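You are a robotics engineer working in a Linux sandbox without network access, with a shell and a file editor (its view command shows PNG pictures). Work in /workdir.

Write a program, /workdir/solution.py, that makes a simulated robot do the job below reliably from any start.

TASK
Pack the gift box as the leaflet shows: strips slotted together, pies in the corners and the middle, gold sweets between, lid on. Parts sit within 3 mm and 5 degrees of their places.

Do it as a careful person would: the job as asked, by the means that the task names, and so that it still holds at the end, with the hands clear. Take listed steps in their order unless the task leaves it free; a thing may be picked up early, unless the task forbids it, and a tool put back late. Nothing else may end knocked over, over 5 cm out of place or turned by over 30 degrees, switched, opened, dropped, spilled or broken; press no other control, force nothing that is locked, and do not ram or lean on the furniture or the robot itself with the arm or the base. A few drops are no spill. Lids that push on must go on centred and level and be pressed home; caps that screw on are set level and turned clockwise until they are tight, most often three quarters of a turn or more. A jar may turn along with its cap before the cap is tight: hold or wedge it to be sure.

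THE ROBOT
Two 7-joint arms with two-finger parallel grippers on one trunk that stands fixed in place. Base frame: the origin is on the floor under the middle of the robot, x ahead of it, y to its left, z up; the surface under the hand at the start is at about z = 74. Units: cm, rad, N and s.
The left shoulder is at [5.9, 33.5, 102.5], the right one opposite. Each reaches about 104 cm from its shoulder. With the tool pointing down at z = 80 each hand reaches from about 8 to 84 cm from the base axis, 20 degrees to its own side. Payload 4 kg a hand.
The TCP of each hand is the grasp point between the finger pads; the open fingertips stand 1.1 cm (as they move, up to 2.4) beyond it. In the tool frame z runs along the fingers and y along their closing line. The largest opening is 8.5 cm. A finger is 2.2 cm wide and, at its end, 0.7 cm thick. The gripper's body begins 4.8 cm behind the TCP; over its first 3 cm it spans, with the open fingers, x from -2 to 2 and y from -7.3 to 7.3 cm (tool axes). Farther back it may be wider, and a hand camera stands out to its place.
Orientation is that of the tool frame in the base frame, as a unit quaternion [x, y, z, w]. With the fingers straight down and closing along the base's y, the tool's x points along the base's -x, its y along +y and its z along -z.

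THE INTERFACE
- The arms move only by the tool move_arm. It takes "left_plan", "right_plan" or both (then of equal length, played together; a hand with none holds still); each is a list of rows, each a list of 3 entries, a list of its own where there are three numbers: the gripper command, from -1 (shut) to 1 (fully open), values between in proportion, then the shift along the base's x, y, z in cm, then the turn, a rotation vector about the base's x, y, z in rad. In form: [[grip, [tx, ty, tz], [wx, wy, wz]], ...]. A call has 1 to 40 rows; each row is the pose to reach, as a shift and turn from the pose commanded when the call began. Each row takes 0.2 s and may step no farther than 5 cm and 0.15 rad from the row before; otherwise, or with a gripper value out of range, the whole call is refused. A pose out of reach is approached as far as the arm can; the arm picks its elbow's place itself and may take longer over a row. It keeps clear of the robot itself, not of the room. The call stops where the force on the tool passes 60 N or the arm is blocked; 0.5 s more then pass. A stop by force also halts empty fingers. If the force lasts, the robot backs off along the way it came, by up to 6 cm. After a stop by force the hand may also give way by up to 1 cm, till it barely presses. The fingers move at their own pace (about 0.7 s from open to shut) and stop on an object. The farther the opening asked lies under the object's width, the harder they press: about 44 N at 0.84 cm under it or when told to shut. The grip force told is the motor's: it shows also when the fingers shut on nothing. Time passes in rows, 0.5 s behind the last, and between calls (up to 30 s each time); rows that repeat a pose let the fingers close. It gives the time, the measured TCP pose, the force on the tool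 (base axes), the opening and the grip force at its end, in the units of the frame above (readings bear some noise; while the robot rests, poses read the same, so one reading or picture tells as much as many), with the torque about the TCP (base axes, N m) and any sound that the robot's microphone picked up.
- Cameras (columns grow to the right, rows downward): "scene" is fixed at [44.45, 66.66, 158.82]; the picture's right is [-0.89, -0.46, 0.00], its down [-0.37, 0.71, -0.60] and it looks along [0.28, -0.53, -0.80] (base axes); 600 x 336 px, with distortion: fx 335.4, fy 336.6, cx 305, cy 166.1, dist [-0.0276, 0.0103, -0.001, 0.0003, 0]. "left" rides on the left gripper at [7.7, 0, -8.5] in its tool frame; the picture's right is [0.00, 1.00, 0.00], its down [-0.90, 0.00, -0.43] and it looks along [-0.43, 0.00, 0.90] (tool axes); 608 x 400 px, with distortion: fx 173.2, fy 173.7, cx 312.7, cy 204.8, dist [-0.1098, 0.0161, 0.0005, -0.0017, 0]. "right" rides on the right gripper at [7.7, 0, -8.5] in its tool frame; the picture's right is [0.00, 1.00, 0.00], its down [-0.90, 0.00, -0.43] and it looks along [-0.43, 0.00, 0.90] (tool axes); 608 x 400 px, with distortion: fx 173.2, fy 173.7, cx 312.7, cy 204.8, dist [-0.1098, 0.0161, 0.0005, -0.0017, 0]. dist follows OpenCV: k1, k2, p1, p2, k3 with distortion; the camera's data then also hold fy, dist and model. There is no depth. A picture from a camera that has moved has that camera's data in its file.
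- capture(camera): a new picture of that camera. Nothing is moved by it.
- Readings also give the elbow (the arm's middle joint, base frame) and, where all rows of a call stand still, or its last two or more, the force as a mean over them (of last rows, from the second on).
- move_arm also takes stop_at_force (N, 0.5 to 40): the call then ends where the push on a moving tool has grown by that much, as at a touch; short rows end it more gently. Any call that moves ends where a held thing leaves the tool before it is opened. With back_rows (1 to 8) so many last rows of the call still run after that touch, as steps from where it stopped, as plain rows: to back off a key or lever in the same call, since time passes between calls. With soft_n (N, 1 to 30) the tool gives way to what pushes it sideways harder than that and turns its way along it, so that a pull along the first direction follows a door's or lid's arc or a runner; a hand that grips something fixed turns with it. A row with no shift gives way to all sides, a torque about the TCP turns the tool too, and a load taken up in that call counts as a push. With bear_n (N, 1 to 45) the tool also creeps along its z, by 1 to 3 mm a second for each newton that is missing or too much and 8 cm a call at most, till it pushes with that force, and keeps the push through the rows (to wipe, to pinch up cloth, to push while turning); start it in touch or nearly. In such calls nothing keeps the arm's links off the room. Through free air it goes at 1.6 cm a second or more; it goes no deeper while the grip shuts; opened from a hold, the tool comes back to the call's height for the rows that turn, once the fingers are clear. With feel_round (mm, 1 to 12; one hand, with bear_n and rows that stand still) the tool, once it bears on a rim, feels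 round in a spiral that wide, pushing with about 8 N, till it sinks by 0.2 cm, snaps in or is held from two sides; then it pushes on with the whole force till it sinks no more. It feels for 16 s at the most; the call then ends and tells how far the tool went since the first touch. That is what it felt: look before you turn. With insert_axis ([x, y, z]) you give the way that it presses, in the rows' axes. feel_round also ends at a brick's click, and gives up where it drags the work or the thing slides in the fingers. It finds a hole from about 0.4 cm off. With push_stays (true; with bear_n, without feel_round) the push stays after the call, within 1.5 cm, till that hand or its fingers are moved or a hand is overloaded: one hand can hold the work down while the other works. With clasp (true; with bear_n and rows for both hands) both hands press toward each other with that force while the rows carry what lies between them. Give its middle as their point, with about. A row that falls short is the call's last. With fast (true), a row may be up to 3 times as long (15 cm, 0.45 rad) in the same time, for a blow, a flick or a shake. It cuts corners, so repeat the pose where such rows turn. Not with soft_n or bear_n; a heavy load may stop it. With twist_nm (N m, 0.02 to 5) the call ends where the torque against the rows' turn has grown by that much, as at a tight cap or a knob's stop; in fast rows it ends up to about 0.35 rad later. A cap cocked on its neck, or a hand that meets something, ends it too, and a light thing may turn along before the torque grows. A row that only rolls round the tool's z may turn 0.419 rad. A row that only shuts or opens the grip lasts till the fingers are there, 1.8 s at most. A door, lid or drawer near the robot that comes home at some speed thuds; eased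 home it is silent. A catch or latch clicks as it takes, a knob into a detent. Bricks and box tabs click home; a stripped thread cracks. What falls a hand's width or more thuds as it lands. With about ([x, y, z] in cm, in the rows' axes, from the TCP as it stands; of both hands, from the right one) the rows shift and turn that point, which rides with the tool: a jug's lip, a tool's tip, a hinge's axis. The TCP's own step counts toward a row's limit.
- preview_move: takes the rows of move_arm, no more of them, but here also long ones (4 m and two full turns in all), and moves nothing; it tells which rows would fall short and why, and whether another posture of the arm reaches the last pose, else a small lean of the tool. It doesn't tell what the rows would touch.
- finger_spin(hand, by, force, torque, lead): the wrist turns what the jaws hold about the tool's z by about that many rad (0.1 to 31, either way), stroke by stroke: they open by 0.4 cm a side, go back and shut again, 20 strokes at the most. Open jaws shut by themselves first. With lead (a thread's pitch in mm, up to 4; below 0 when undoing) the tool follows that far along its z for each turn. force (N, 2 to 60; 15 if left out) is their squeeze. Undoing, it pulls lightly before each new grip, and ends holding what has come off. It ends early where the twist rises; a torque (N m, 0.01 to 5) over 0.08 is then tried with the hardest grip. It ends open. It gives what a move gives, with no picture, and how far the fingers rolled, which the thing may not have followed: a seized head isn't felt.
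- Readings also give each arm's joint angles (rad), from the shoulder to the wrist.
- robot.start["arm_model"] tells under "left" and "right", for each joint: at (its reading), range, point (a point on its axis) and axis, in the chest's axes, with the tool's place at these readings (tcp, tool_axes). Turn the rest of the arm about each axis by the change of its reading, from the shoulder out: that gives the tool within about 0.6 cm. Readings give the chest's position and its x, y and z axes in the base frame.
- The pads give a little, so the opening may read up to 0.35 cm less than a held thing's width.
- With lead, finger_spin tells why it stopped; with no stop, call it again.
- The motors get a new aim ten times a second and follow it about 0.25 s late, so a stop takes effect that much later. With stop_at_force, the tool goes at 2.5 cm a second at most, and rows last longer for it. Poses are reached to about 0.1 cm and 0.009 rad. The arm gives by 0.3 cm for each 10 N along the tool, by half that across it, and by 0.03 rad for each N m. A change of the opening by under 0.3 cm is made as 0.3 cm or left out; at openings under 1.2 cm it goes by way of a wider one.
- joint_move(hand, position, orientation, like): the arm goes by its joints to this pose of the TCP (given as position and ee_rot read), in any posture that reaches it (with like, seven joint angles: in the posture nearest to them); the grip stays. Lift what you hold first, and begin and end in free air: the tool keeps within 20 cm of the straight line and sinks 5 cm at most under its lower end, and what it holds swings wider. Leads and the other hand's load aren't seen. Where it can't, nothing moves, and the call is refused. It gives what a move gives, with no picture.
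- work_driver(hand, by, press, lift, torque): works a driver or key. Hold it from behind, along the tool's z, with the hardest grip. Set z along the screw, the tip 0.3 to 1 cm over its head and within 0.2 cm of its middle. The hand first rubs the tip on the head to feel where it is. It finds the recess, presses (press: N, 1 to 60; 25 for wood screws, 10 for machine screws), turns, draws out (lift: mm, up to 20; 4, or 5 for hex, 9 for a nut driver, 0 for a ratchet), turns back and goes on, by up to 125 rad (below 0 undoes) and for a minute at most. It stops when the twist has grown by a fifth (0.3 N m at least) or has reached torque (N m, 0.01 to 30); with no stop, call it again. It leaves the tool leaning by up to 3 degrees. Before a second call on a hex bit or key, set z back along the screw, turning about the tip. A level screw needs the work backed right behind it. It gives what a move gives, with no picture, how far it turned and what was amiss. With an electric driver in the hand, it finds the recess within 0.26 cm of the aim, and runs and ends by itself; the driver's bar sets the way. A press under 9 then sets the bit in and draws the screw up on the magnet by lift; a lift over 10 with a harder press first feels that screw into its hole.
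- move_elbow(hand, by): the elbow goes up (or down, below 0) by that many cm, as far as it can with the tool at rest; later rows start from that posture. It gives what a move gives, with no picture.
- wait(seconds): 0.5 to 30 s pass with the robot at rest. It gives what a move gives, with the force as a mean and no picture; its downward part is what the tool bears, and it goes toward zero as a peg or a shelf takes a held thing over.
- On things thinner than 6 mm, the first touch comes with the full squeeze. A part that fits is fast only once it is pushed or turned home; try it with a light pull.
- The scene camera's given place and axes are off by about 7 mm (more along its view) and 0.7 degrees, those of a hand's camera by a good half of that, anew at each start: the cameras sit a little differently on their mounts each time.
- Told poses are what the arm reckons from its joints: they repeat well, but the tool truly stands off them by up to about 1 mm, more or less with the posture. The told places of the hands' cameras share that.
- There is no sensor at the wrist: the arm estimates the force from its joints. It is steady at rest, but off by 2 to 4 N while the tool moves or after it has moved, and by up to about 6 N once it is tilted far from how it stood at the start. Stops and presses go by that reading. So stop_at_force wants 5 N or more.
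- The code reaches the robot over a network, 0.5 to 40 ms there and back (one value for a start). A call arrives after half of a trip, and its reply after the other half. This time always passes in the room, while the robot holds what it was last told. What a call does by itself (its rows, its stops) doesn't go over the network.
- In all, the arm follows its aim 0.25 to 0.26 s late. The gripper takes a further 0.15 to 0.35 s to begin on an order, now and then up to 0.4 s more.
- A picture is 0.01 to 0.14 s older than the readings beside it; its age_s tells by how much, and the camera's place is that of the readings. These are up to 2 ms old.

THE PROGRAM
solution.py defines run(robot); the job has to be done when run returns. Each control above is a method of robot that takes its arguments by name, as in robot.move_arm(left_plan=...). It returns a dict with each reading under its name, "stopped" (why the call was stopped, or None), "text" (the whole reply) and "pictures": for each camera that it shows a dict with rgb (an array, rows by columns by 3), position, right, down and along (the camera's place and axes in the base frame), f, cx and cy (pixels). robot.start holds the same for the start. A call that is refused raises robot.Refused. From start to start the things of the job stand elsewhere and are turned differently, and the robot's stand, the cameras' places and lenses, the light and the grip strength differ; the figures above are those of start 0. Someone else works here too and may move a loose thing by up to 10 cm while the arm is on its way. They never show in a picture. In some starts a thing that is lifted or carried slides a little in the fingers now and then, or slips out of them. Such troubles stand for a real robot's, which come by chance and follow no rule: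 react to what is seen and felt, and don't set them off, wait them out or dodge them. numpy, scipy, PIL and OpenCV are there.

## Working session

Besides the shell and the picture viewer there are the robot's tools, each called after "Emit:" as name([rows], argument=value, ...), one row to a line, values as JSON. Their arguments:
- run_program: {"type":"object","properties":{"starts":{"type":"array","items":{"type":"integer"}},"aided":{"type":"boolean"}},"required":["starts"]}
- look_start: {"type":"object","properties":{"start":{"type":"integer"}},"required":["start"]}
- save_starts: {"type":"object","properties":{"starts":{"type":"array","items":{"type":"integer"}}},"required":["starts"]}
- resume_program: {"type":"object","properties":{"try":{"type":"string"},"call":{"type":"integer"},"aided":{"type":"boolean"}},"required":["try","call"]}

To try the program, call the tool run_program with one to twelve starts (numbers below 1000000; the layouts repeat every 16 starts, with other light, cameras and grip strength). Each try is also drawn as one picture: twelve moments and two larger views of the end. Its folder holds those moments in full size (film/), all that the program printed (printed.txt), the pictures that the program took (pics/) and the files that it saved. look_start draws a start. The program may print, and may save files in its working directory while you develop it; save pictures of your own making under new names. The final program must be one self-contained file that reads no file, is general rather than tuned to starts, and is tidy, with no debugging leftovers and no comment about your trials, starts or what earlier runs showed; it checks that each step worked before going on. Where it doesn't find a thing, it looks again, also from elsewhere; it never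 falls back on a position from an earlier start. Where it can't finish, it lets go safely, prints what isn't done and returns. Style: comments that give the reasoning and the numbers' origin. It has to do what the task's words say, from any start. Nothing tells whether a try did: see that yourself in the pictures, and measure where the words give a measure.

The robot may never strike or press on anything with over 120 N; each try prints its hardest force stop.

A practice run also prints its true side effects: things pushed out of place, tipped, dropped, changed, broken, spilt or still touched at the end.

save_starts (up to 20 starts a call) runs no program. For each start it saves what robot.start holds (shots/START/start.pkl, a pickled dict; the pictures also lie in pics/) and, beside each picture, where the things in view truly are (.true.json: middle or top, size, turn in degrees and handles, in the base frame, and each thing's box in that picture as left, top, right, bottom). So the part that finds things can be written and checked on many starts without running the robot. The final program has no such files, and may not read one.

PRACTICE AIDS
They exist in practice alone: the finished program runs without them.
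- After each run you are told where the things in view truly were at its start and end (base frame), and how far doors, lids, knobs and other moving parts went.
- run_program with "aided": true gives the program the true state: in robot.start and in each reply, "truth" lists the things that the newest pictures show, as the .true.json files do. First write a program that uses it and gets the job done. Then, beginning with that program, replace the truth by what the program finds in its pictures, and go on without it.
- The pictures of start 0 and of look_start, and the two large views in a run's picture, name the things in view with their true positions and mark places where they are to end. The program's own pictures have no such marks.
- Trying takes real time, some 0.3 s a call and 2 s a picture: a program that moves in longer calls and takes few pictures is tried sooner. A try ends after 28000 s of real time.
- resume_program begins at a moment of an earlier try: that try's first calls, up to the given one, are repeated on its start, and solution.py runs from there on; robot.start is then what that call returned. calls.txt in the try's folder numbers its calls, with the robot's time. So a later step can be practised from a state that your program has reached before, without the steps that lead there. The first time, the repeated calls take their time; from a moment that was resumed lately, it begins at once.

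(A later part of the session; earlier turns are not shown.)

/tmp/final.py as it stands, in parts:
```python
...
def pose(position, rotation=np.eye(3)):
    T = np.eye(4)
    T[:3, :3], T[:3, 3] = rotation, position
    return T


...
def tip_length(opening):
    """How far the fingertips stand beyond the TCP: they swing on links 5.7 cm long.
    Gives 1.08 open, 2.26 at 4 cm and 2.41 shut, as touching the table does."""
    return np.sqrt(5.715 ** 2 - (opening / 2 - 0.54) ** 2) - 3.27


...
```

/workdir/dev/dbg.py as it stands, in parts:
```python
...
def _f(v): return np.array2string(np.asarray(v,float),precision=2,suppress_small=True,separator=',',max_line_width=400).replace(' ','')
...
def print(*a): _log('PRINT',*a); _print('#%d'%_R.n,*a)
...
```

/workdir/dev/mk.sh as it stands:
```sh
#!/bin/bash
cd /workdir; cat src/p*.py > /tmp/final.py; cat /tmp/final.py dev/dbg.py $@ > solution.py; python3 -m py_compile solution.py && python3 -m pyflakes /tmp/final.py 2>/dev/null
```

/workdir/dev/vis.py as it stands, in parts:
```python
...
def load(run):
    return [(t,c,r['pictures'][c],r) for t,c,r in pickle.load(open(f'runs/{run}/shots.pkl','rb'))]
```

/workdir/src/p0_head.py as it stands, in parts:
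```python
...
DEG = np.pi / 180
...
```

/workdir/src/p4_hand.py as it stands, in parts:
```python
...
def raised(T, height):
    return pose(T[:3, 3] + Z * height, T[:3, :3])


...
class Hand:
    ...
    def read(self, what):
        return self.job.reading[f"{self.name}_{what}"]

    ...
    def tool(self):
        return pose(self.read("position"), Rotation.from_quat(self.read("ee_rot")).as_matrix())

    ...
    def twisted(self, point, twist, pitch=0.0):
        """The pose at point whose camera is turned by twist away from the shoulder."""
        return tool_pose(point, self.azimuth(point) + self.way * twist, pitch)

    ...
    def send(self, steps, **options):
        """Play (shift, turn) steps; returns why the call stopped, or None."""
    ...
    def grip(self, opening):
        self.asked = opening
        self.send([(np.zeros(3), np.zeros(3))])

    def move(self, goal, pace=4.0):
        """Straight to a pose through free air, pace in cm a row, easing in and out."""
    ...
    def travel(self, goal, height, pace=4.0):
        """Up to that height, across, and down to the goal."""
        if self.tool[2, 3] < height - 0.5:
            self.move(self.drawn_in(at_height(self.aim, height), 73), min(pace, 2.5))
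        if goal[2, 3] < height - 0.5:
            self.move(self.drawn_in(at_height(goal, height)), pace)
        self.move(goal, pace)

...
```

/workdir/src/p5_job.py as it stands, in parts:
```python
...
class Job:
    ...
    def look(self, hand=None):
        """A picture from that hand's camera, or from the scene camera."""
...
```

```bash
cd /workdir; cat runs/015_start3/log.txt | sed 's/ e \[[^]]*\]//; s/the force on the tool changed.*/FORCE/; s/(right hand)//; s/; the commanded.*//' | cut -c1-150 | awk '/pick_treat/{f=1} f' | grep -v '>> seek' | head -150
```

```text
>> pick_treat #111
   #112 t170 r 7 [21.77,-0.62,-10.] -> [61.73,-30.66,87.89] w8.50/8.53 g0.0 F [0.7,1.1,1.2] j7 2.24 
   #113 capture right
   #114 t172 r 3 [-2.93,1.7,-5.99] -> [58.9,-28.94,81.91] w4.90/4.92 g0.0 F [0.7,-0.5,1.9] j7 2.11 
   #115 t172 r 1 [-0.01,0.,-0.63] -> [58.78,-28.91,81.28] w4.90/4.92 g0.0 F [-0.4,-0.8,2.1] j7 2.11 
   #116 capture right
  FIT pick_treat pie n59 s0.98 [58.43,-28.78,74.71] step [0.06,-0.04,0.,0.,0.,0.,0.09] TRUE-est [0.07,0.08,0.14] tilt 0 
   #117 t173 r 1 [0.06,-0.06,-0.8] -> [58.91,-28.96,80.43] w4.90/4.92 g0.1 F [1.2,0.9,0.6] j7 2.10 
   #118 t175 r 6 [-0.,-0.,-2.19] -> [58.85,-28.97,78.25] w4.90/4.92 g0.0 F [0.3,-1.3,1.6] j7 2.09 
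   #119 t177 r 1 [0.,0.,0.] -> [58.86,-28.97,78.28] w3.42/3.60 g3.3 F [0.5,-0.4,1.7] j7 2.09 stopped in row 1 : the held thing left the tool
>> place_treat #119
   #120 t178 r 4 [0.,0.,5.13] -> [58.86,-29.04,83.46] w3.42/3.40 g0.0 F [1.3,0.3,0.2] j7 2.13 stopped in row 4 : the held thing left the tool
PRINT a pie: the right arm was stopped: stopped in row 4 : the held thing left the tool
>> let_go #120
   #121 t183 r 29 [-0.,-0.,-7.05] -> [58.88,-29.06,79.05] w3.42/3.40 g0.4 F [1.1,-0.1,0.9] j7 2.09 stopped in row 21 : FORCE
   #122 t184 r 1 [0.,0.,0.] -> [58.88,-29.07,79.04] w4.20/4.25 g0.1 F [0.6,0.1,0.2] j7 2.09 
   #123 t186 r 4 [0.,0.,5.36] -> [58.85,-29.08,84.44] w4.20/4.20 g0.0 F [1.2,-0.6,0.6] j7 2.14 
>> pick_treat #123
   #124 t187 r 2 [0.,0.,0.99] -> [58.88,-29.07,85.37] w8.50/8.53 g0.0 F [1.1,-0.6,0.2] j7 2.15 
   #125 t189 r 3 [4.07,6.32,2.51] -> [62.92,-22.83,88.03] w8.50/8.53 g0.0 F [0.3,0.6,1.8] j7 2.24 
   #126 capture right
   #127 t191 r 3 [-3.3,1.01,-6.03] -> [59.57,-21.74,81.88] w4.90/4.92 g0.1 F [0.9,-0.3,2.] j7 2.13 
   #128 t193 r 1 [0.02,-0.,-0.62] -> [59.61,-21.73,81.3] w4.90/4.92 g0.0 F [-0.6,1.5,1.2] j7 2.13 
   #129 capture right
  FIT pick_treat pie n59 s0.98 [59.16,-21.59,74.71] step [0.,0.01,0.,0.,0.,0.,0.05] TRUE-est [0.04,0.09,0.14] tilt 0 
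   #130 t193 r 1 [0.01,0.,-0.8] -> [59.65,-21.71,80.56] w4.90/4.92 g0.1 F [0.4,-0.1,1.1] j7 2.12 
   #131 t195 r 6 [-0.,-0.,-2.22] -> [59.66,-21.71,78.33] w4.90/4.92 g0.1 F [0.1,1.2,2.7] j7 2.11 
   #132 t196 r 1 [0.,0.,0.] -> [59.65,-21.73,78.42] w3.42/3.35 g4.5 F [0.,1.3,3.8] j7 2.11 
>> place_treat #132
   #133 t198 r 4 [0.,0.,5.13] -> [59.63,-21.69,83.5] w3.42/3.33 g4.4 F [0.8,-0.8,-1.1] j7 2.15 
   #134 t202 r 17 [2.25,29.34,-0.02] -> [61.91,7.63,83.39] w3.42/3.33 g4.3 F [-0.4,-0.3,0.4] j7 0.07 
   #135 t203 r 2 [-0.01,-0.,-1.09] -> [61.92,7.62,82.32] w3.42/3.33 g4.5 F [0.2,0.8,0.5] j7 0.07 
   #136 capture right
  FIT place_treat pie n23 s0.56 [62.14,8.05,78.61] step [0.06,-0.15,0.,0.,0.,0.,-0.1] TRUE-est [0.06,0.05,0.14] tilt 0 
  FIT see_box wooden n115 s0.99 [56.61,2.27,78.11] step [0.04,-0.13,0.,0.,0.,0.76,0.07] TRUE-est [-0.01,0.13,0.09] tilt 0 
   #137 t203 r 1 [-0.04,-0.06,-0.] -> [61.84,7.57,82.3] w3.42/3.33 g4.5 F [1.4,0.2,-0.6] j7 0.08 
   #138 t206 r 8 [-0.,-0.,-2.82] -> [61.86,7.53,79.43] w3.42/3.33 g4.2 F [1.5,0.3,2.] j7 0.07 
   #139 t206 r 1 [0.01,-0.,-0.5] -> [61.85,7.55,79.] w3.42/3.33 g4.4 F [-0.2,0.3,0.8] j7 0.07 
   #140 t207 r 1 [0.,0.,0.] -> [61.86,7.55,79.01] w3.80/3.85 g0.0 F [-0.3,0.1,1.] j7 0.07 
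   #141 t209 r 4 [0.,0.,4.] -> [61.86,7.59,83.05] w3.80/3.85 g0.1 F [0.6,-0.2,-0.4] j7 0.08 
>> check_treat #141
   #142 t210 r 3 [-3.15,-3.2,-0.1] -> [58.71,4.36,82.96] w8.50/8.53 g0.0 F [0.8,-0.9,1.2] j7 0.03 
   #143 capture right
  FIT see_box wooden n230 s0.99 [56.6,2.28,78.11] step [-0.02,0.01,0.,0.,0.,-0.02,0.11] TRUE-est [0.,0.12,0.09] tilt 0 
  FIT check_treat pie n60 s1.00 [62.08,7.96,74.41] step [-0.13,0.03,0.,0.,0.,0.,-0.12] TRUE-est [0.02,0.04,0.14] tilt 0 
>> pick_treat #143
   #144 t212 r 2 [0.,0.,2.49] -> [58.77,4.41,85.5] w8.50/8.53 g0.0 F [0.1,0.1,-0.3] j7 0.04 
   #145 t215 r 16 [3.23,-35.18,2.48] -> [61.94,-30.81,87.92] w8.50/8.53 g0.0 F [0.8,0.7,0.8] j7 2.24 
   #146 capture right
   #147 t217 r 3 [-4.14,1.84,-6.] -> [57.74,-28.97,81.9] w4.90/4.92 g0.1 F [0.5,0.,1.1] j7 2.24 
   #148 t218 r 1 [0.02,0.,-0.62] -> [57.8,-28.95,81.26] w4.90/4.92 g0.1 F [1.3,0.3,1.5] j7 2.23 
   #149 capture right
  FIT pick_treat pie n49 s0.82 [58.31,-29.07,74.71] step [0.01,0.03,0.,0.,0.,0.,-0.26] TRUE-est [-0.01,0.07,0.14] tilt 0 
   #150 t219 r 1 [0.02,0.02,-0.79] -> [57.82,-28.92,80.47] w4.90/4.92 g0.0 F [0.9,0.5,1.8] j7 2.23 
   #151 t220 r 6 [-0.,-0.,-2.2] -> [57.86,-28.97,78.23] w4.90/4.92 g0.0 F [1.2,0.3,1.] j7 2.22 
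   #152 t222 r 1 [0.,0.,0.] -> [57.86,-28.99,78.26] w3.42/3.45 g1.3 F [1.4,0.2,1.4] j7 2.22 
>> place_treat #152
   #153 t223 r 4 [0.,0.,5.13] -> [57.83,-28.96,83.43] w3.42/3.45 g1.0 F [0.4,0.4,-0.9] j7 2.26 
   #154 t226 r 10 [4.1,25.92,-0.] -> [61.91,-3.01,83.34] w3.42/3.45 g1.6 F [1.6,-0.5,0.7] j7 1.57 
   #155 t227 r 2 [0.,-0.,-1.23] -> [61.9,-3.05,82.15] w3.42/3.45 g2.0 F [0.2,0.3,0.4] j7 1.57 
   #156 capture right
  FIT place_treat pie n18 s0.45 [62.28,-3.34,78.6] step [0.02,0.05,0.,0.,0.,0.,0.] TRUE-est [-0.08,0.04,0.05] tilt 0 
  FIT see_box wooden n189 s1.00 [56.58,2.25,78.11] step [-0.02,-0.02,0.,0.,0.,0.06,-0.02] TRUE-est [0.02,0.15,0.09] tilt 0 
   #157 t227 r 1 [-0.,-0.01,0.] -> [61.9,-3.05,82.2] w3.42/3.45 g1.7 F [0.1,0.3,0.5] j7 1.57 
   #158 t229 r 7 [-0.,-0.,-2.67] -> [61.94,-3.06,79.47] w3.42/3.45 g1.7 F [1.2,-0.4,0.9] j7 1.56 
   #159 t230 r 1 [0.,0.,-0.5] -> [62.01,-2.99,78.98] w3.42/3.45 g1.4 F [1.4,-0.3,-0.1] j7 1.55 
   #160 t231 r 1 [0.,0.,0.] -> [61.97,-3.01,78.94] w3.80/3.80 g0.1 F [0.3,0.3,-0.3] j7 1.55 
   #161 t233 r 4 [0.,0.,4.] -> [61.97,-3.,83.09] w3.80/3.80 g0.0 F [1.,-0.7,0.4] j7 1.57 
>> check_treat #161
   #162 t234 r 3 [3.83,-3.88,-0.11] -> [65.76,-6.92,82.86] w8.50/8.53 g0.0 F [0.6,0.6,0.9] j7 1.67 
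   #163 capture right
  FIT see_box wooden n180 s1.00 [56.56,2.27,78.11] step [-0.02,0.02,0.,0.,0.,0.03,-0.01] TRUE-est [0.04,0.13,0.09] tilt 0 
  FIT check_treat pie n46 s0.77 [62.29,-3.33,74.41] step [0.07,0.,0.,0.,0.,0.,-0.4] TRUE-est [0.01,0.13,0.14] tilt 0 
>> pick_treat #163
   #164 t236 r 3 [0.,0.,2.51] -> [65.78,-6.88,85.41] w8.50/8.53 g0.1 F [-0.5,-0.1,1.5] j7 1.68 
   #165 t237 r 6 [-1.99,-8.16,2.5] -> [63.83,-15.08,87.98] w8.50/8.53 g0.0 F [-0.9,0.1,0.7] j7 2.28 
   #166 capture right
   #167 t239 r 3 [-3.42,0.56,-6.02] -> [60.39,-14.5,81.86] w4.90/4.92 g0.0 F [0.7,0.5,1.7] j7 2.17 
   #168 t240 r 1 [-0.,-0.,-0.61] -> [60.42,-14.49,81.32] w4.90/4.92 g0.1 F [0.1,0.,2.3] j7 2.16 
   #169 capture right
  FIT pick_treat pie n59 s0.98 [59.91,-14.45,74.71] step [0.03,-0.03,0.,0.,0.,0.,0.05] TRUE-est [-0.01,0.15,0.14] tilt 0 
   #170 t241 r 1 [0.02,-0.04,-0.81] -> [60.36,-14.55,80.48] w4.90/4.92 g0.1 F [0.4,1.2,1.7] j7 2.16 
   #171 t242 r 6 [-0.,-0.,-2.2] -> [60.36,-14.56,78.26] w4.90/4.92 g0.0 F [0.7,-0.7,0.3] j7 2.15 
   #172 t244 r 1 [0.,0.,0.] -> [60.39,-14.52,78.31] w3.42/3.33 g4.9 F [1.6,0.,2.2] j7 2.15 
>> place_treat #172
   #173 t245 r 4 [0.,0.,5.13] -> [60.38,-14.54,83.45] w3.42/3.33 g4.2 F [0.,-0.3,1.2] j7 2.18 
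   #174 t247 r 9 [-9.14,22.09,-0.01] -> [51.22,7.52,83.37] w3.42/3.33 g4.5 F [1.3,-0.1,1.] j7 1.30 
   #175 t248 r 2 [0.01,0.01,-1.19] -> [51.25,7.54,82.18] w3.42/3.33 g4.8 F [0.2,0.3,1.4] j7 1.29 
   #176 capture right
  FIT place_treat pie n20 s0.50 [50.93,7.91,78.58] step [-0.,0.05,0.,0.,0.,0.,-0.06] TRUE-est [-0.03,0.09,0.07] tilt 0 
  FIT see_box wooden n86 s0.65 [56.18,2.74,78.11] step [-0.37,0.47,0.,0.,0.,-0.08,0.06] TRUE-est [0.42,-0.34,0.09] tilt 0 
   #177 t250 r 3 [0.,0.,3.21] -> [51.24,7.56,85.47] w3.42/3.33 g4.8 F [0.2,-0.7,-0.8] j7 1.31 
   #178 t252 r 8 [9.3,-4.91,2.49] -> [60.58,2.62,87.88] w3.42/3.33 g5.0 F [0.4,-0.5,0.6] j7 2.35 
   #179 capture right
   #180 t254 r 8 [-9.27,4.94,-4.49] -> [51.26,7.62,83.41] w3.42/3.33 g5.0 F [0.1,0.5,0.6] j7 1.31 
   #181 t255 r 2 [0.01,-0.01,-1.2] -> [51.3,7.61,82.13] w3.42/3.33 g5.0 F [0.6,1.,0.6] j7 1.29 
   #182 capture right
  FIT place_treat pie n23 s0.61 [51.06,7.99,78.53] step [0.05,0.09,0.,0.,0.,0.,-0.03] TRUE-est [-0.16,0.01,0.12] tilt 0 
  FIT see_box wooden n87 s0.66 [56.2,2.75,78.11] step [-0.39,0.44,0.,0.,0.,-0.09,0.07] TRUE-est [0.4,-0.35,0.09] tilt 0 
   #183 t257 r 3 [0.,0.,3.22] -> [51.25,7.59,85.42] w3.42/3.33 g4.9 F [1.,-0.9,0.2] j7 1.31 
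   #184 t259 r 8 [9.3,-4.92,2.5] -> [60.66,2.68,88.02] w3.42/3.33 g4.7 F [-0.8,1.,1.] j7 2.36 
   #185 capture right
   #186 t261 r 8 [-9.32,4.91,-4.53] -> [51.28,7.62,83.38] w3.42/3.33 g4.8 F [1.1,0.1,1.2] j7 1.30 
   #187 t262 r 2 [0.,-0.01,-1.19] -> [51.28,7.52,82.15] w3.42/3.33 g4.3 F [0.6,-0.6,1.7] j7 1.29 
   #188 capture right
  FIT place_treat pie n20 s0.53 [50.98,7.86,78.55] step [0.02,0.05,0.,0.,0.,0.,-0.08] TRUE-est [-0.08,0.14,0.1] tilt 0 
  FIT see_box wooden n88 s0.66 [56.2,2.75,78.11] step [-0.39,0.45,0.,0.,0.,0.01,0.04] TRUE-est [0.4,-0.35,0.09] tilt 0 
   #189 t264 r 3 [0.,0.,3.22] -> [51.28,7.53,85.46] w3.42/3.33 g5.0 F [1.,-0.6,0.4] j7 1.31 
   #190 t266 r 8 [9.29,-4.89,2.49] -> [60.56,2.65,87.88] w3.42/3.33 g4.2 F [0.2,0.7,1.7] j7 2.35 
   #191 capture right
   #192 t268 r 8 [-9.25,4.91,-4.49] -> [51.28,7.58,83.38] w3.42/3.33 g4.2 F [1.8,-1.,1.4] j7 1.30 
   #193 t269 r 2 [0.01,-0.,-1.19] -> [51.3,7.6,82.21] w3.42/3.33 g4.8 F [-0.5,-0.4,1.] j7 1.29 
   #194 capture right
  FIT place_treat pie n20 s0.53 [51.03,7.99,78.61] step [0.02,0.09,0.,0.,0.,0.,-0.03] TRUE-est [-0.13,0.01,0.04] tilt 0 
  FIT see_box wooden n54 s0.42 [56.19,2.72,78.11] step [-0.43,0.43,0.,0.,0.,0.1,0.01] TRUE-est [0.41,-0.32,0.09] tilt 0 
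   #195 t270 r 3 [0.,0.,3.2] -> [51.32,7.54,85.49] w3.42/3.33 g4.6 F [1.1,0.4,-0.1] j7 1.31 
   #196 t273 r 8 [9.29,-4.92,2.48] -> [60.62,2.67,87.89] w3.42/3.33 g5.3 F [0.,0.,1.1] j7 2.35 
   #197 capture right
   #198 t275 r 8 [-9.3,4.93,-4.49] -> [51.27,7.61,83.44] w3.42/3.33 g4.6 F [0.7,-0.5,0.6] j7 1.29 
   #199 t276 r 2 [0.01,-0.01,-1.21] -> [51.29,7.6,82.16] w3.42/3.33 g4.8 F [1.1,0.7,1.4] j7 1.29 
PRINT a pie: the box does not stay in one place
>> let_go #199
   #200 t280 r 24 [-0.,-0.,-5.79] -> [51.37,7.59,78.94] w3.42/3.33 g5.0 F [0.7,-0.3,2.8] j7 1.28 stopped in row 17 : FORCE
   #201 t281 r 1 [0.,0.,0.] -> [51.37,7.58,78.93] w4.13/4.15 g0.0 F [1.,0.5,0.5] j7 1.28 
   #202 t282 r 4 [0.,0.,5.47] -> [51.33,7.59,84.38] w4.13/4.15 g0.1 F [-0.1,-0.6,1.] j7 1.31 
>> pick_treat #202
   #203 t284 r 2 [0.,0.,1.01] -> [51.33,7.56,85.35] w8.50/8.47 g0.2 F [0.1,0.3,1.9] j7 1.31 
   #204 t288 r 11 [18.82,-31.24,2.52] -> [70.14,-23.68,87.89] w8.50/8.47 g0.1 F [0.3,0.4,1.3] j7 2.36 
   #205 capture right
   #206 t289 r 3 [-3.36,1.19,-5.99] -> [66.82,-22.42,81.95] w4.90/4.88 g0.0 F [0.8,0.1,0.9] j7 2.24 
   #207 t290 r 1 [-0.01,-0.01,-0.64] -> [66.78,-22.45,81.3] w4.90/4.88 g0.1 F [0.7,-0.7,0.6] j7 2.23 
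   #208 capture right
  FIT pick_treat pie n60 s1.00 [66.34,-22.34,74.71] step [0.04,-0.02,0.,0.,0.,0.,0.04] TRUE-est [0.06,0.14,0.14] tilt 0 
   #209 t291 r 1 [0.03,-0.04,-0.8] -> [66.78,-22.5,80.49] w4.90/4.88 g0.0 F [1.3,0.6,0.4] j7 2.24 
   #210 t293 r 6 [-0.,-0.,-2.2] -> [66.75,-22.42,78.29] w4.90/4.88 g0.0 F [1.3,0.6,1.4] j7 2.23 
   #211 t295 r 1 [0.,0.,0.] -> [66.84,-22.45,78.32] w3.42/3.55 g2.1 F [-0.5,1.8,3.1] j7 2.23 
>> place_treat #211
   #212 t296 r 4 [0.,0.,5.13] -> [66.73,-22.53,83.42] w3.42/3.52 g2.4 F [0.6,0.7,1.2] j7 2.25 
   #213 t299 r 13 [-15.46,30.07,-0.] -> [51.3,7.56,83.4] w3.42/3.52 g2.7 F [2.1,-0.3,0.] j7 1.30 
   #214 t300 r 2 [0.01,0.,-1.19] -> [51.32,7.51,82.19] w3.42/3.52 g2.4 F [1.1,0.3,1.6] j7 1.30 
   #215 capture right
  FIT place_treat pie n26 s0.63 [51.02,7.82,78.58] step [0.09,0.01,0.,0.,0.,0.,-0.1] TRUE-est [-0.02,0.08,0.07] tilt 0 
  FIT see_box wooden n88 s0.69 [56.2,2.73,78.11] step [-0.41,0.42,0.,0.,0.,-0.04,0.02] TRUE-est [0.4,-0.33,0.09] tilt 0 
   #216 t302 r 3 [0.,0.,3.2] -> [51.39,7.51,85.41] w3.42/3.52 g2.3 F [1.1,-0.1,-0.4] j7 1.32 
   #217 t304 r 8 [9.26,-4.87,2.5] -> [60.65,2.63,87.85] w3.42/3.52 g2.1 F [1.9,-0.2,1.3] j7 2.35 
   #218 capture right
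   #219 t306 r 8 [-9.29,4.89,-4.48] -> [51.37,7.55,83.44] w3.42/3.52 g2.7 F [1.3,0.3,1.3] j7 1.30 
   #220 t308 r 2 [-0.01,0.,-1.2] -> [51.26,7.57,82.27] w3.42/3.52 g2.3 F [-0.6,-0.5,1.4] j7 1.30 
   #221 capture right
  FIT place_treat pie n29 s0.71 [50.94,7.9,78.66] step [0.06,0.02,0.,0.,0.,0.,-0.1] TRUE-est [-0.04,0.1,0.09] tilt 0 
```

```bash
cd /workdir && cat > dev/L.sh <<'E'
#!/bin/bash
# usage: L.sh run from to [grep]
cat /workdir/runs/$1/log.txt | sed 's/ e \[[^]]*\]//; s/the force on the tool changed.*/FORCE/; s/(right hand)//; s/(left hand)//; s/; the commanded.*//; s/ j7 [-0-9.]*//' | cut -c1-${W:-150} | awk -v a=$2 -v b=$3 '{ if (match($0,/^ +#[0-9]+/)) n=substr($1,2)+0; if (n>=a && n<=b) print }' | grep -v '>> seek' | grep -E "${4:-.}"
E
chmod +x dev/L.sh; dev/L.sh 015_start5 100 270 'FIT check|w3.42.*r 1|r 1 \[0.,0.,0.\]|left the|PRINT|see_box' | head -60
```

```text
  FIT see_box wooden n206 s0.97 [54.7,3.15,78.24] step [0.01,0.01,0.,0.,0.,0.03,0.09] TRUE-est [0.1,-0.05,-0.04] tilt 0 
  FIT see_box wooden n209 s0.97 [54.72,3.15,78.24] step [0.02,0.01,0.,0.,0.,0.09,0.08] TRUE-est [0.08,-0.05,-0.04] tilt 0 
  FIT see_box wooden n207 s0.96 [54.74,3.22,78.24] step [0.01,0.07,0.,0.,0.,0.12,0.14] TRUE-est [0.06,-0.02,-0.04] tilt 0 
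   #127 t195 r 1 [0.,0.,0.] -> [57.25,-23.52,78.37] w3.42/3.51 g0.9 F [0.1,-1.,0.2] stopped in row 1 : the held thing left the tool
  FIT see_box wooden n115 s0.94 [54.82,3.14,78.24] step [0.09,-0.06,0.,0.,0.,0.09,0.13]  
   #135 t206 r 1 [0.,0.,0.] -> [60.88,7.37,79.14] w3.80/3.81 g0.1 F [0.2,-0.6,0.9] 
  FIT see_box wooden n251 s1.00 [54.84,3.19,78.24] step [0.02,0.05,0.,0.,0.,-0.04,0.11] TRUE-est [-0.04,0.01,-0.04] tilt 0 
  FIT check_treat pie n50 s0.83 [61.3,7.66,74.54] step [-0.1,-0.06,0.,0.,0.,0.,-0.32] TRUE-est [0.,0.04,0.01] tilt 0 
   #147 t221 r 1 [0.,0.,0.] -> [57.28,-30.29,78.43] w3.42/3.51 g2.5 F [0.2,-2.6,1.3] 
  FIT see_box wooden n181 s1.00 [54.88,3.18,78.24] step [0.04,0.01,0.,0.,0.,0.06,0.08] TRUE-est [-0.08,0.02,-0.04] tilt 0 
   #155 t231 r 1 [0.,0.,0.] -> [59.15,-2.96,79.13] w3.80/3.81 g0.0 F [0.1,-0.8,0.6] 
  FIT see_box wooden n156 s0.92 [54.88,3.13,78.24] step [0.01,-0.06,0.,0.,0.,-0.08,0.08] TRUE-est [-0.08,0.07,-0.04] tilt 0 
  FIT check_treat pie n59 s0.98 [59.41,-3.37,74.54] step [0.,0.07,0.,0.,0.,0.,-0.05] TRUE-est [-0.11,0.07,0.01] tilt 0 
   #167 t244 r 1 [0.,0.,0.] -> [56.28,-16.3,78.4] w3.42/3.51 g0.7 F [0.6,-1.2,-0.5] stopped in row 1 : the held thing left the tool
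  FIT see_box wooden n109 s0.93 [54.9,3.16,78.24] step [0.02,0.03,0.,0.,0.,0.07,0.14] TRUE-est [-0.1,0.04,-0.04] tilt 0 
   #175 t255 r 1 [0.,0.,0.] -> [50.64,9.29,79.14] w3.80/3.81 g0.0 F [0.4,-0.1,0.] 
  FIT see_box wooden n249 s1.00 [54.88,3.19,78.24] step [-0.02,0.03,0.,0.,0.,-0.06,0.14] TRUE-est [-0.08,0.01,-0.04] tilt 0 
  FIT check_treat pie n53 s0.88 [50.34,9.7,74.54] step [-0.01,-0.05,0.,0.,0.,0.,-0.32] TRUE-est [-0.04,0.1,0.01] tilt 0 
   #187 t268 r 1 [0.,0.,0.] -> [63.46,-22.17,78.46] w3.42/3.56 g2.3 F [0.1,-1.5,1.7] 
  FIT see_box wooden n180 s1.00 [54.83,3.21,78.24] step [-0.06,0.02,0.,0.,0.,0.04,0.05] TRUE-est [-0.03,-0.01,-0.04] tilt 0 
   #195 t279 r 1 [0.,0.,0.] -> [48.65,-0.99,79.16] w3.80/3.81 g0.0 F [0.9,-1.3,-0.7] 
  FIT see_box wooden n148 s0.87 [54.79,3.17,78.24] step [-0.03,-0.05,0.,0.,0.,-0.06,0.05] TRUE-est [0.01,0.03,-0.04] tilt 0 
  FIT check_treat pie n59 s0.98 [48.29,-1.22,74.54] step [0.05,0.14,0.,0.,0.,0.,-0.07] TRUE-est [0.01,0.02,0.01] tilt 0 
   #207 t294 r 1 [0.,0.,0.] -> [62.89,-15.18,78.49] w3.42/3.51 g2.4 F [0.2,-0.8,-0.3] 
  FIT see_box wooden n237 s1.00 [54.89,3.17,78.24] step [0.11,0.01,0.,0.,0.,0.02,0.08] TRUE-est [-0.09,0.03,-0.04] tilt 0 
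   #215 t305 r 1 [0.,0.,0.] -> [54.87,3.24,79.19] w3.80/3.81 g0.0 F [0.2,-1.1,0.8] 
  FIT see_box wooden n258 s1.00 [54.88,3.19,78.24] step [-0.02,0.02,0.,0.,0.,0.03,0.09] TRUE-est [-0.08,0.01,-0.04] tilt 0 
  FIT check_treat pie n60 s1.00 [55.02,3.35,74.54] step [0.11,0.19,0.,0.,0.,0.,-0.05] TRUE-est [-0.12,0.05,0.01] tilt 0 
   #227 t318 r 1 [0.,0.,0.] -> [64.99,-29.46,78.32] w2.95/3.16 g5.0 F [0.3,-0.8,1.8] 
   #228 t319 r 4 [0.,0.,5.33] -> [65.,-29.49,82.] w2.95/2.92 g0.1 F [0.7,-0.4,0.1] stopped in row 3 : the held thing left the tool
PRINT a sweet: the right arm was stopped: stopped in row 3 : the held thing left the tool
   #230 t324 r 1 [0.,0.,0.] -> [64.96,-29.43,78.49] w3.85/3.83 g0.1 F [-0.4,-1.5,-0.4] 
   #240 t336 r 1 [0.,0.,0.] -> [71.1,-21.31,78.43] w2.95/3.13 g6.3 F [1.6,-1.4,3.5] 
   #241 t337 r 4 [0.,0.,5.33] -> [70.99,-21.32,82.08] w2.95/2.83 g0.0 F [0.3,-0.2,-0.1] stopped in row 3 : the held thing left the tool
PRINT a sweet: the right arm was stopped: stopped in row 3 : the held thing left the tool
   #243 t342 r 1 [0.,0.,0.] -> [71.,-21.27,78.54] w3.77/3.83 g0.0 F [0.,-1.5,-0.1] 
   #253 t356 r 1 [0.,0.,0.] -> [64.86,-29.5,78.32] w2.95/3.21 g7.9 F [0.5,-0.7,3.] 
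   #254 t356 r 4 [0.,0.,5.33] -> [64.85,-29.52,82.12] w2.95/2.83 g0.0 F [0.3,-0.5,0.4] stopped in row 3 : the held thing left the tool
PRINT a sweet: the right arm was stopped: stopped in row 3 : the held thing left the tool
   #256 t362 r 1 [0.,0.,0.] -> [64.9,-29.52,78.64] w3.77/3.73 g0.2 F [0.3,-0.4,-0.7] 
   #266 t373 r 1 [0.,0.,0.] -> [70.98,-21.22,78.37] w2.95/3.16 g4.7 F [0.6,-0.5,2.6] 
   #267 t374 r 4 [0.,0.,5.33] -> [70.91,-21.24,81.53] w2.95/2.92 g0.1 F [-0.4,-1.7,-1.1] stopped in row 3 : the held thing left the tool
PRINT a sweet: the right arm was stopped: stopped in row 3 : the held thing left the tool
   #269 t378 r 1 [0.,0.,0.] -> [70.88,-21.27,78.46] w3.85/3.92 g0.1 F [0.6,-1.7,-0.2] 
PRINT not done: gave up on a sweet
```

```bash
cd /workdir && cat > dev/e8.py <<'E'

def _exp(robot):
    job=Job(robot); h=job.right
    def truth(p):
        job.look(h)
        ts=[t for t in _R.last_truth if 'pie' in t['name'] or 'sweet' in t['name']]
        return min(ts,key=lambda t:np.linalg.norm(np.array(t['centre'][:2])-p[:2]))
    T=[t for t in robot.start['truth'] if 'pie' in t['name'] or 'sweet' in t['name']]
    sweets=[np.array(t['centre']) for t in T if 'sweet' in t['name']]; pies=[np.array(t['centre']) for t in T if 'pie' in t['name']]
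    def still(n=1,**k): return h.send([(np.zeros(3),np.zeros(3))]*n,**k)
    def st(): return '%.2f/%.1f%s'%(h.opening,h.read('grasp_force'),'!' if job.reading['stopped'] else '')
    def trial(p,tips,asks,drop,rel,off=0,pre=4.9):
        out=[]
        h.asked=pre
        G=h.twisted(np.array([p[0],p[1],74.8+tips+tip_length(3.4)]),25*DEG)@pose([-off,0,0])
        h.travel(raised(G,2.2),G[2,3]+2.2); h.move(G,0.8)
        for a in asks: h.grip(a); out.append(st())
        still(3); out.append(st())
        try:
            h.move(raised(G,3),2); out.append('up '+st())
            h.move(raised(G,3)@pose([0,6,0])); h.move(raised(G,3)); out.append('swung '+st())
            t=truth(p); out.append('sag %.2f tilt %s'%(t['foot_top_z'][0]-74.8-(h.tool[2,3]-G[2,3]),t['tilt']))
            h.move(raised(G,drop),1); t0=truth(p)
        except Trouble as e: out.append('LOST'); t0=None
        h.grip(rel); out.append('rel '+st()); h.move(raised(G,3),1.5); t=truth(p)
        if t0: out.append('scatter %s tilt %s'%(_f(np.array(t['centre'][:2])-t0['centre'][:2]),t['tilt']))
        _print(t['name'][-5:],tips,asks,drop,off,*out); p[:]=t['centre']
    for k,(tips,asks,drop) in enumerate([(0.2,[3.2],1.6),(0.4,[3.2],1.4),(0.6,[3.1],1.2),(0.75,[3.1],1.0),(0.4,[0],1.8),(0.6,[0],1.2),(0.8,[0],1.0),(1.0,[0],0.8),(0.5,[3.3],1.3),(0.5,[2.9],1.3)]):
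        trial(sweets[k%4],tips,asks,drop,3.75)
    for k,(tips,asks,drop,off) in enumerate([(1.2,[3.42],1.1,.5),(1.2,[4.0,3.4],1.1,.5),(0.9,[3.4],1.4,.5),(0.9,[4.0,3.4],1.4,.5),(1.2,[3.4],1.1,0),(1.5,[3.4],.8,.5),(1.2,[3.7,3.35],1.1,.5),(.6,[3.4],1.7,.5),(1.2,[3.3],1.1,-.5),(1.2,[3.3],1.1,.5)]):
        trial(pies[k%5],tips,asks,drop,3.85,off)
_run=_exp
E
dev/mk.sh dev/e8.py
```

```text
(no output)
```

Emit:
run_program(starts=[3], aided=true)

```text
start 3: the program ran to its end; ended at 261 s after 248 calls; force stops 0; side effects: gift pie4 broken; picture: runs/016_start3/film.png
truly, at the start (base frame, cm): wooden gift box middle [66.5, 8.4, 76.1], turned -89.0 degrees; slotted card strip middle [53.0, 31.6, 75.7], turned -86.0 degrees; slotted card strip middle [56.6, 31.8, 75.7], turned -86.0 degrees; slotted card strip middle [60.2, 32.1, 75.7], turned -86.0 degrees; slotted card strip middle [63.8, 32.3, 75.7], turned -86.0 degrees; little pie middle [59.9, -14.3, 76.2], turned -96.0 degrees; foil wrapped sweet middle [65.6, -29.4, 76.1], turned -59.0 degrees; little pie middle [59.2, -21.5, 76.2], turned -22.0 degrees; foil wrapped sweet middle [74.3, -15.8, 76.1], turned 15.0 degrees; little pie middle [58.5, -28.7, 76.2], turned 52.0 degrees; foil wrapped sweet middle [73.5, -23.0, 76.1], turned 89.0 degrees; little pie middle [67.1, -15.1, 76.2], turned 126.0 degrees; foil wrapped sweet middle [72.8, -30.1, 76.1], turned 163.0 degrees; little pie middle [66.4, -22.2, 76.2], turned -160.0 degrees; gift box lid middle [87.8, 26.5, 75.5], turned -99.0 degrees; slate board middle [66.4, -22.2, 74.4], turned -96.0 degrees
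truly, at the end (base frame, cm): wooden gift box middle [66.5, 8.4, 76.1], turned -89.0 degrees; slotted card strip middle [53.0, 31.6, 75.7], turned -86.0 degrees; slotted card strip middle [56.6, 31.8, 75.7], turned -86.0 degrees; slotted card strip middle [60.2, 32.1, 75.7], turned -86.0 degrees; slotted card strip middle [63.8, 32.3, 75.7], turned -86.0 degrees; little pie middle [59.9, -14.1, 76.2], turned -97.0 degrees; foil wrapped sweet middle [63.5, -27.2, 76.1], turned -63.0 degrees; little pie middle [59.2, -21.3, 76.2], turned -21.0 degrees; foil wrapped sweet middle [74.4, -15.5, 76.1], turned 16.0 degrees; little pie middle [58.6, -28.4, 76.2], turned 52.0 degrees; foil wrapped sweet middle [73.6, -23.0, 76.1], turned 83.0 degrees; little pie middle [67.2, -14.9, 76.2], turned 127.0 degrees; foil wrapped sweet middle [72.9, -30.0, 76.1], turned 167.0 degrees; little pie middle [66.3, -22.0, 76.2], turned -163.0 degrees; gift box lid middle [87.8, 26.5, 75.5], turned -99.0 degrees; slate board middle [66.4, -22.2, 74.4], turned -96.0 degrees
sweet 0.2 [3.2] 1.6 0 3.25/0.0 3.25/0.0 up 3.25/0.0 swung 3.25/0.1 sag -3.01 tilt 0 rel 3.73/0.2 scatter [0.,0.] tilt 0
sweet 0.4 [3.2] 1.4 0 3.48/10.3 3.48/9.9 up 3.48/9.9 swung 3.48/10.2 sag -0.08 tilt 0 rel 3.80/0.0 scatter [0.,0.] tilt 0
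sweet 0.6 [3.1] 1.2 0 3.52/15.3 3.52/14.9 up 3.52/15.7 swung 3.52/15.1 sag -0.06 tilt 0 rel 3.80/0.1 scatter [0.,0.] tilt 0
sweet 0.75 [3.1] 1.0 0 3.27/4.6 3.27/4.8 LOST rel 3.80/0.0
sweet 0.4 [0] 1.8 0 3.48/28.1 3.48/27.5 up 3.48/28.2 swung 3.48/28.0 sag 0.06 tilt 0 rel 3.75/0.2 scatter [0.,-0.1] tilt 0
sweet 0.6 [0] 1.2 0 3.48/27.7 3.48/28.0 up 3.48/28.1 swung 3.48/27.6 sag 0.03 tilt 0 rel 3.75/0.0 scatter [0.,0.] tilt 0
sweet 0.8 [0] 1.0 0 2.85/27.7 2.85/27.8 LOST rel 3.80/0.1
sweet 1.0 [0] 0.8 0 2.73/27.8 2.73/27.9 LOST rel 3.80/0.0
sweet 0.5 [3.3] 1.3 0 3.48/4.5 3.48/4.1 up 3.48/4.6 swung 3.48/4.1 sag -0.01 tilt 0 rel 3.75/0.0 scatter [0.,0.1] tilt 0
sweet 0.5 [2.9] 1.3 0 3.48/21.3 3.48/21.3 up 3.48/21.5 swung 3.48/21.7 sag -0.09 tilt 0 rel 3.80/0.0 scatter [0.,0.] tilt 0
e pie 1.2 [3.42] 1.1 0.5 3.52/2.9 3.52/2.7 up 3.52/2.3 swung 3.52/2.5 sag -0.05 tilt 0 rel 3.88/0.1 scatter [0.,0.] tilt 0
e pie 1.2 [4.0, 3.4] 1.1 0.5 3.95/0.0 3.48/2.5 3.48/3.0 up 3.48/2.7 swung 3.48/2.4 sag -0.04 tilt 0 rel 3.85/0.1 scatter [0.,0.] tilt 0
e pie 0.9 [3.4] 1.4 0.5 3.48/1.1! 3.48/0.9 up 3.48/1.0 swung 3.48/0.6 sag 0.06 tilt 0 rel 3.88/0.1 scatter [0.,0.] tilt 0
e pie 0.9 [4.0, 3.4] 1.4 0.5 4.08/0.0 3.48/2.3 3.48/2.3 up 3.48/2.5 swung 3.48/1.9 sag -0.10 tilt 0 rel 3.85/0.0 scatter [0.,0.] tilt 0
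e pie 1.2 [3.4] 1.1 0 3.52/0.7! 3.52/1.3 up 3.52/0.9 swung 3.52/0.9 sag -0.00 tilt 0 rel 3.88/0.1 scatter [0.,0.] tilt 0
e pie 1.5 [3.4] 0.8 0.5 3.33/5.6 3.33/5.2 up 3.33/5.0 swung 3.33/5.1 sag -0.05 tilt 0 rel 3.85/0.0 scatter [0.,0.] tilt 0
e pie 1.2 [3.7, 3.35] 1.1 0.5 3.65/1.2 3.40/2.9 3.40/2.9 up 3.40/2.9 swung 3.40/3.1 sag -0.03 tilt 0 rel 3.85/0.1 scatter [0.,-0.1] tilt 0
e pie 0.6 [3.4] 1.7 0.5 3.45/1.6 3.45/2.0 up 3.40/1.6 swung 3.40/1.4 sag 0.02 tilt 1 rel 3.88/0.1 scatter [0.1,0.1] tilt 0
e pie 1.2 [3.3] 1.1 -0.5 3.45/3.2 3.45/3.9 up 3.45/3.0 swung 3.45/3.1 sag -0.01 tilt 0 rel 3.88/0.0 scatter [0.1,0.] tilt 0
e pie 1.2 [3.3] 1.1 0.5 3.05/17.2 3.40/0.5! up 3.40/1.2 swung 3.40/1.4 sag -0.01 tilt 0 rel 3.88/0.1 scatter [0.,0.] tilt 0
calls 248 real 494
```

```bash
cd /workdir && cat > /tmp/a.py <<'E'
import pickle,numpy as np,sys
for run in ('014_start3','015_start3','015_start5','016_start3'):
    rec=pickle.load(open(f'runs/{run}/rec.pkl','rb')); print(run)
    last=8.5
    for n,(name,kw,o) in enumerate(rec):
        if name!='move_arm' or 'right_plan' not in kw: continue
        r=kw['right_plan']; a=(r[-1][0]+1)*4.25
        if len(r)==1 and not any(r[0][1]) and a<last-.01 and a>0:
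            print('  %d %.2f->%.2f dt %.1f  %.2f/%.1f %s | next %.2f/%.1f'%(n,rec[n-1][2]['right_grip_width'],a,o['time']-rec[n-1][2]['time'],o['right_grip_width'],o['right_grasp_force'],'!' if o['stopped'] else '',rec[n+1][2]['right_grip_width'],rec[n+1][2]['right_grasp_force']))
        last=a
E
python3 /tmp/a.py
```

```text
014_start3
  145 4.92->3.32 dt 2.1  3.27/5.9  | next 3.27/4.8
  164 4.92->3.32 dt 1.4  3.33/4.8  | next 3.33/4.8
  183 4.92->3.32 dt 1.2  3.33/5.8  | next 3.33/5.1
  202 4.92->3.32 dt 2.1  3.40/5.3 ! | next 3.35/0.0
015_start3
  119 4.92->3.42 dt 2.0  3.60/3.3 ! | next 3.40/0.0
  132 4.92->3.42 dt 1.1  3.35/4.5  | next 3.33/4.4
  152 4.92->3.42 dt 1.4  3.45/1.3  | next 3.45/1.0
  172 4.92->3.42 dt 1.1  3.33/4.9  | next 3.33/4.2
  211 4.88->3.42 dt 1.9  3.55/2.1  | next 3.52/2.4
  250 4.92->3.42 dt 2.1  3.52/1.4 ! | next 3.52/1.2
015_start5
  127 4.91->3.42 dt 2.1  3.51/0.9 ! | next 3.51/0.6
  147 4.91->3.42 dt 1.1  3.51/2.5  | next 3.51/1.7
  167 4.91->3.42 dt 1.8  3.51/0.7 ! | next 3.51/1.8
  187 4.91->3.42 dt 1.3  3.56/2.3  | next 3.51/2.1
  207 4.91->3.42 dt 1.2  3.51/2.4  | next 3.51/2.3
  227 4.91->2.95 dt 1.1  3.16/5.0  | next 2.92/0.1
  240 4.91->2.95 dt 1.1  3.13/6.3  | next 2.83/0.0
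  253 4.91->2.95 dt 1.7  3.21/7.9  | next 2.83/0.0
  266 4.91->2.95 dt 1.1  3.16/4.7  | next 2.92/0.1
016_start3
  3 4.92->3.20 dt 1.2  3.25/0.0  | next 3.25/0.0
  16 4.92->3.20 dt 1.2  3.48/10.3  | next 3.48/9.9
  29 4.92->3.10 dt 2.1  3.52/15.3  | next 3.52/14.9
  42 4.88->3.10 dt 1.2  3.27/4.6  | next 3.27/4.8
  92 4.88->3.30 dt 1.1  3.48/4.5  | next 3.48/4.1
  105 4.95->2.90 dt 2.1  3.48/21.3  | next 3.48/21.3
  118 4.88->3.42 dt 1.1  3.52/2.9  | next 3.52/2.7
  131 4.88->4.00 dt 1.2  3.95/0.0  | next 3.48/2.5
  132 3.95->3.40 dt 1.1  3.48/2.5  | next 3.48/3.0
  145 4.95->3.40 dt 2.0  3.48/1.1 ! | next 3.48/0.9
  158 4.85->4.00 dt 1.1  4.08/0.0  | next 3.48/2.3
  159 4.08->3.40 dt 1.2  3.48/2.3  | next 3.48/2.3
  172 4.95->3.40 dt 2.1  3.52/0.7 ! | next 3.52/1.3
  185 4.88->3.40 dt 1.4  3.33/5.6  | next 3.33/5.2
  198 4.95->3.70 dt 2.1  3.65/1.2  | next 3.40/2.9
  199 3.65->3.35 dt 0.9  3.40/2.9  | next 3.40/2.9
  212 4.95->3.40 dt 1.4  3.45/1.6  | next 3.45/2.0
  225 4.88->3.30 dt 2.3  3.45/3.2  | next 3.45/3.9
  238 4.88->3.30 dt 1.2  3.05/17.2  | next 3.40/0.5
```

```bash
cd /workdir && cat > dev/e9.py <<'E'

def _exp(robot):
    job=Job(robot); h=job.right
    T=[t for t in robot.start['truth'] if 'pie' in t['name']]
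    pies=[np.array(t['centre']) for t in T]
    def call(asks,move=0):
        t=job.reading['time']
        rows=[[2*a/8.5-1,[0,0,move*((k%2==0) and k<len(asks)-1)],[0,0,0]] for k,a in enumerate(asks)]
        job.reading=robot.move_arm(right_plan=rows); h.asked=asks[-1]
        return '%.1fs:%.2f/%.1f%s'%(job.reading['time']-t,h.opening,h.read('grasp_force'),'!' if job.reading['stopped'] else '')
    plans=[[[4.0],[3.4]], [[4.15],[3.8],[3.45]], [[4.15,3.8,3.45]], [[3.75],[3.4]], [list(np.linspace(4.8,3.4,15))]]
    for k,plan in enumerate(plans):
        p=pies[k]; h.asked=4.9
        G=h.twisted(np.array([p[0],p[1],74.8+1.1+tip_length(3.4)]),25*DEG)
        h.travel(raised(G,2.2),G[2,3]+2.2); job.look(h)
        t=min([t for t in _R.last_truth if 'pie' in t['name']],key=lambda t:np.linalg.norm(np.array(t['centre'][:2])-p[:2]))
        G[:2,3]=t['centre'][:2]; h.move(raised(G,2.2)); h.move(G,0.8)
        out=[]
        for n in range(9):
            out.append(' '.join(call(a) for a in plan)+' o'+call([3.85])[:9]); call([4.9])
        _print(k,plan if k<4 else 'ramp','\n   '+' | '.join(out))
_run=_exp
E
dev/mk.sh dev/e9.py
```

```text
(no output)
```

Emit:
run_program(starts=[3], aided=true)

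```text
start 3: the program ran to its end; ended at 255 s after 195 calls; force stops 0; side effects: none; picture: runs/017_start3/film.png
truly, at the start (base frame, cm): wooden gift box middle [66.5, 8.4, 76.1], turned -89.0 degrees; slotted card strip middle [53.0, 31.6, 75.7], turned -86.0 degrees; slotted card strip middle [56.6, 31.8, 75.7], turned -86.0 degrees; slotted card strip middle [60.2, 32.1, 75.7], turned -86.0 degrees; slotted card strip middle [63.8, 32.3, 75.7], turned -86.0 degrees; little pie middle [59.9, -14.3, 76.2], turned -96.0 degrees; foil wrapped sweet middle [65.6, -29.4, 76.1], turned -59.0 degrees; little pie middle [59.2, -21.5, 76.2], turned -22.0 degrees; foil wrapped sweet middle [74.3, -15.8, 76.1], turned 15.0 degrees; little pie middle [58.5, -28.7, 76.2], turned 52.0 degrees; foil wrapped sweet middle [73.5, -23.0, 76.1], turned 89.0 degrees; little pie middle [67.1, -15.1, 76.2], turned 126.0 degrees; foil wrapped sweet middle [72.8, -30.1, 76.1], turned 163.0 degrees; little pie middle [66.4, -22.2, 76.2], turned -160.0 degrees; gift box lid middle [87.8, 26.5, 75.5], turned -99.0 degrees; slate board middle [66.4, -22.2, 74.4], turned -96.0 degrees
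truly, at the end (base frame, cm): wooden gift box middle [66.5, 8.4, 76.1], turned -89.0 degrees; slotted card strip middle [53.0, 31.6, 75.7], turned -86.0 degrees; slotted card strip middle [56.6, 31.8, 75.7], turned -86.0 degrees; slotted card strip middle [60.2, 32.1, 75.7], turned -86.0 degrees; slotted card strip middle [63.8, 32.3, 75.7], turned -86.0 degrees; little pie middle [60.1, -14.3, 76.2], turned -96.0 degrees; foil wrapped sweet middle [65.6, -29.4, 76.1], turned -59.0 degrees; little pie middle [59.2, -21.4, 76.2], turned -22.0 degrees; foil wrapped sweet middle [74.3, -15.8, 76.1], turned 15.0 degrees; little pie middle [58.5, -28.7, 76.2], turned 52.0 degrees; foil wrapped sweet middle [73.5, -23.0, 76.1], turned 89.0 degrees; little pie middle [67.2, -15.1, 76.2], turned 126.0 degrees; foil wrapped sweet middle [72.8, -30.1, 76.1], turned 163.0 degrees; little pie middle [66.4, -22.1, 76.2], turned -160.0 degrees; gift box lid middle [87.8, 26.5, 75.5], turned -99.0 degrees; slate board middle [66.4, -22.2, 74.4], turned -96.0 degrees
0 [[4.0], [3.4]] 
   1.1s:4.05/0.2 1.4s:3.40/4.4 o1.1s:3.92 | 1.1s:4.00/0.1 1.2s:3.40/4.5 o1.1s:3.85 | 1.1s:4.05/0.2 1.1s:3.40/3.7 o1.2s:3.85 | 1.2s:4.05/0.1 1.3s:3.35/4.2 o1.0s:3.88 | 1.2s:4.00/0.0 1.1s:3.40/3.9 o1.2s:3.92 | 1.2s:4.00/0.1 1.1s:3.35/4.5 o1.0s:3.88 | 1.2s:4.08/0.1 0.9s:3.52/2.8 o1.3s:3.88 | 1.2s:3.95/0.1 1.5s:3.35/4.7 o0.9s:3.88 | 1.2s:3.95/0.0 1.1s:3.52/2.9 o1.3s:3.88
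1 [[4.15], [3.8], [3.45]] 
   1.2s:4.20/0.1 1.3s:3.80/0.4 0.9s:3.40/3.7 o1.1s:3.85 | 1.1s:4.15/0.0 1.3s:3.88/0.6 1.9s:3.52/0.9! o1.2s:3.92 | 1.1s:4.20/0.1 1.3s:3.80/0.0 1.2s:3.45/2.1 o1.2s:3.85 | 1.2s:4.12/0.2 1.2s:3.85/0.1 1.3s:3.48/1.3 o1.2s:3.88 | 1.1s:4.15/0.1 1.3s:3.75/0.0 1.2s:3.40/2.1 o1.0s:3.85 | 1.1s:4.15/0.0 1.2s:3.85/0.1 1.3s:2.95/10.4 o1.3s:3.92 | 1.2s:4.20/0.0 1.2s:3.80/0.0 1.3s:3.45/2.3 o1.1s:3.80 | 0.9s:4.12/0.0 1.3s:3.80/0.0 1.4s:3.48/1.4 o1.1s:3.88 | 1.1s:4.15/0.1 1.3s:3.75/0.0 1.2s:3.45/1.4 o1.2s:3.80
2 [[4.15, 3.8, 3.45]] 
   1.7s:3.35/4.1 o1.2s:3.88 | 1.6s:3.45/4.7 o1.1s:3.88 | 2.0s:3.65/0.2! o1.3s:3.88 | 2.4s:3.52/1.2! o1.2s:3.88 | 2.1s:3.85/1.9! o1.3s:3.88 | 2.5s:3.52/1.0! o1.2s:3.88 | 1.7s:3.48/1.8 o1.0s:3.85 | 1.4s:3.52/1.8 o1.2s:3.88 | 2.4s:3.48/0.6! o1.3s:3.88
3 [[3.75], [3.4]] 
   1.1s:3.55/20.0 1.3s:3.48/3.2 o0.9s:3.85 | 1.1s:3.75/0.6 1.1s:3.00/13.6 o1.0s:3.88 | 1.2s:3.80/0.0 1.2s:3.40/8.5 o1.0s:3.88 | 1.2s:3.75/0.1 1.2s:3.45/1.2 o1.0s:3.85 | 1.2s:3.73/0.0 1.2s:3.40/1.6 o1.0s:3.88 | 1.2s:3.75/0.2 1.2s:3.45/1.2 o1.2s:3.85 | 1.4s:3.73/0.0 1.2s:3.40/1.5 o1.0s:3.88 | 1.2s:3.75/0.0 1.2s:3.45/1.8 o1.0s:3.85 | 1.2s:3.73/0.1 1.2s:3.35/2.3 o1.0s:3.85
4 ramp 
   4.8s:3.85/10.1! o1.2s:3.92 | 4.2s:3.55/1.6 o1.3s:3.88 | 3.6s:3.52/1.9 o1.2s:3.88 | 3.9s:3.48/3.3 o1.2s:3.92 | 3.6s:3.52/2.6 o1.1s:3.88 | 3.9s:3.48/2.6 o1.2s:3.88 | 4.1s:4.05/1.8! o1.2s:3.88 | 4.2s:3.52/0.4! o1.3s:3.88 | 4.1s:3.48/1.5 o1.1s:3.85
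calls 195 real 527
```

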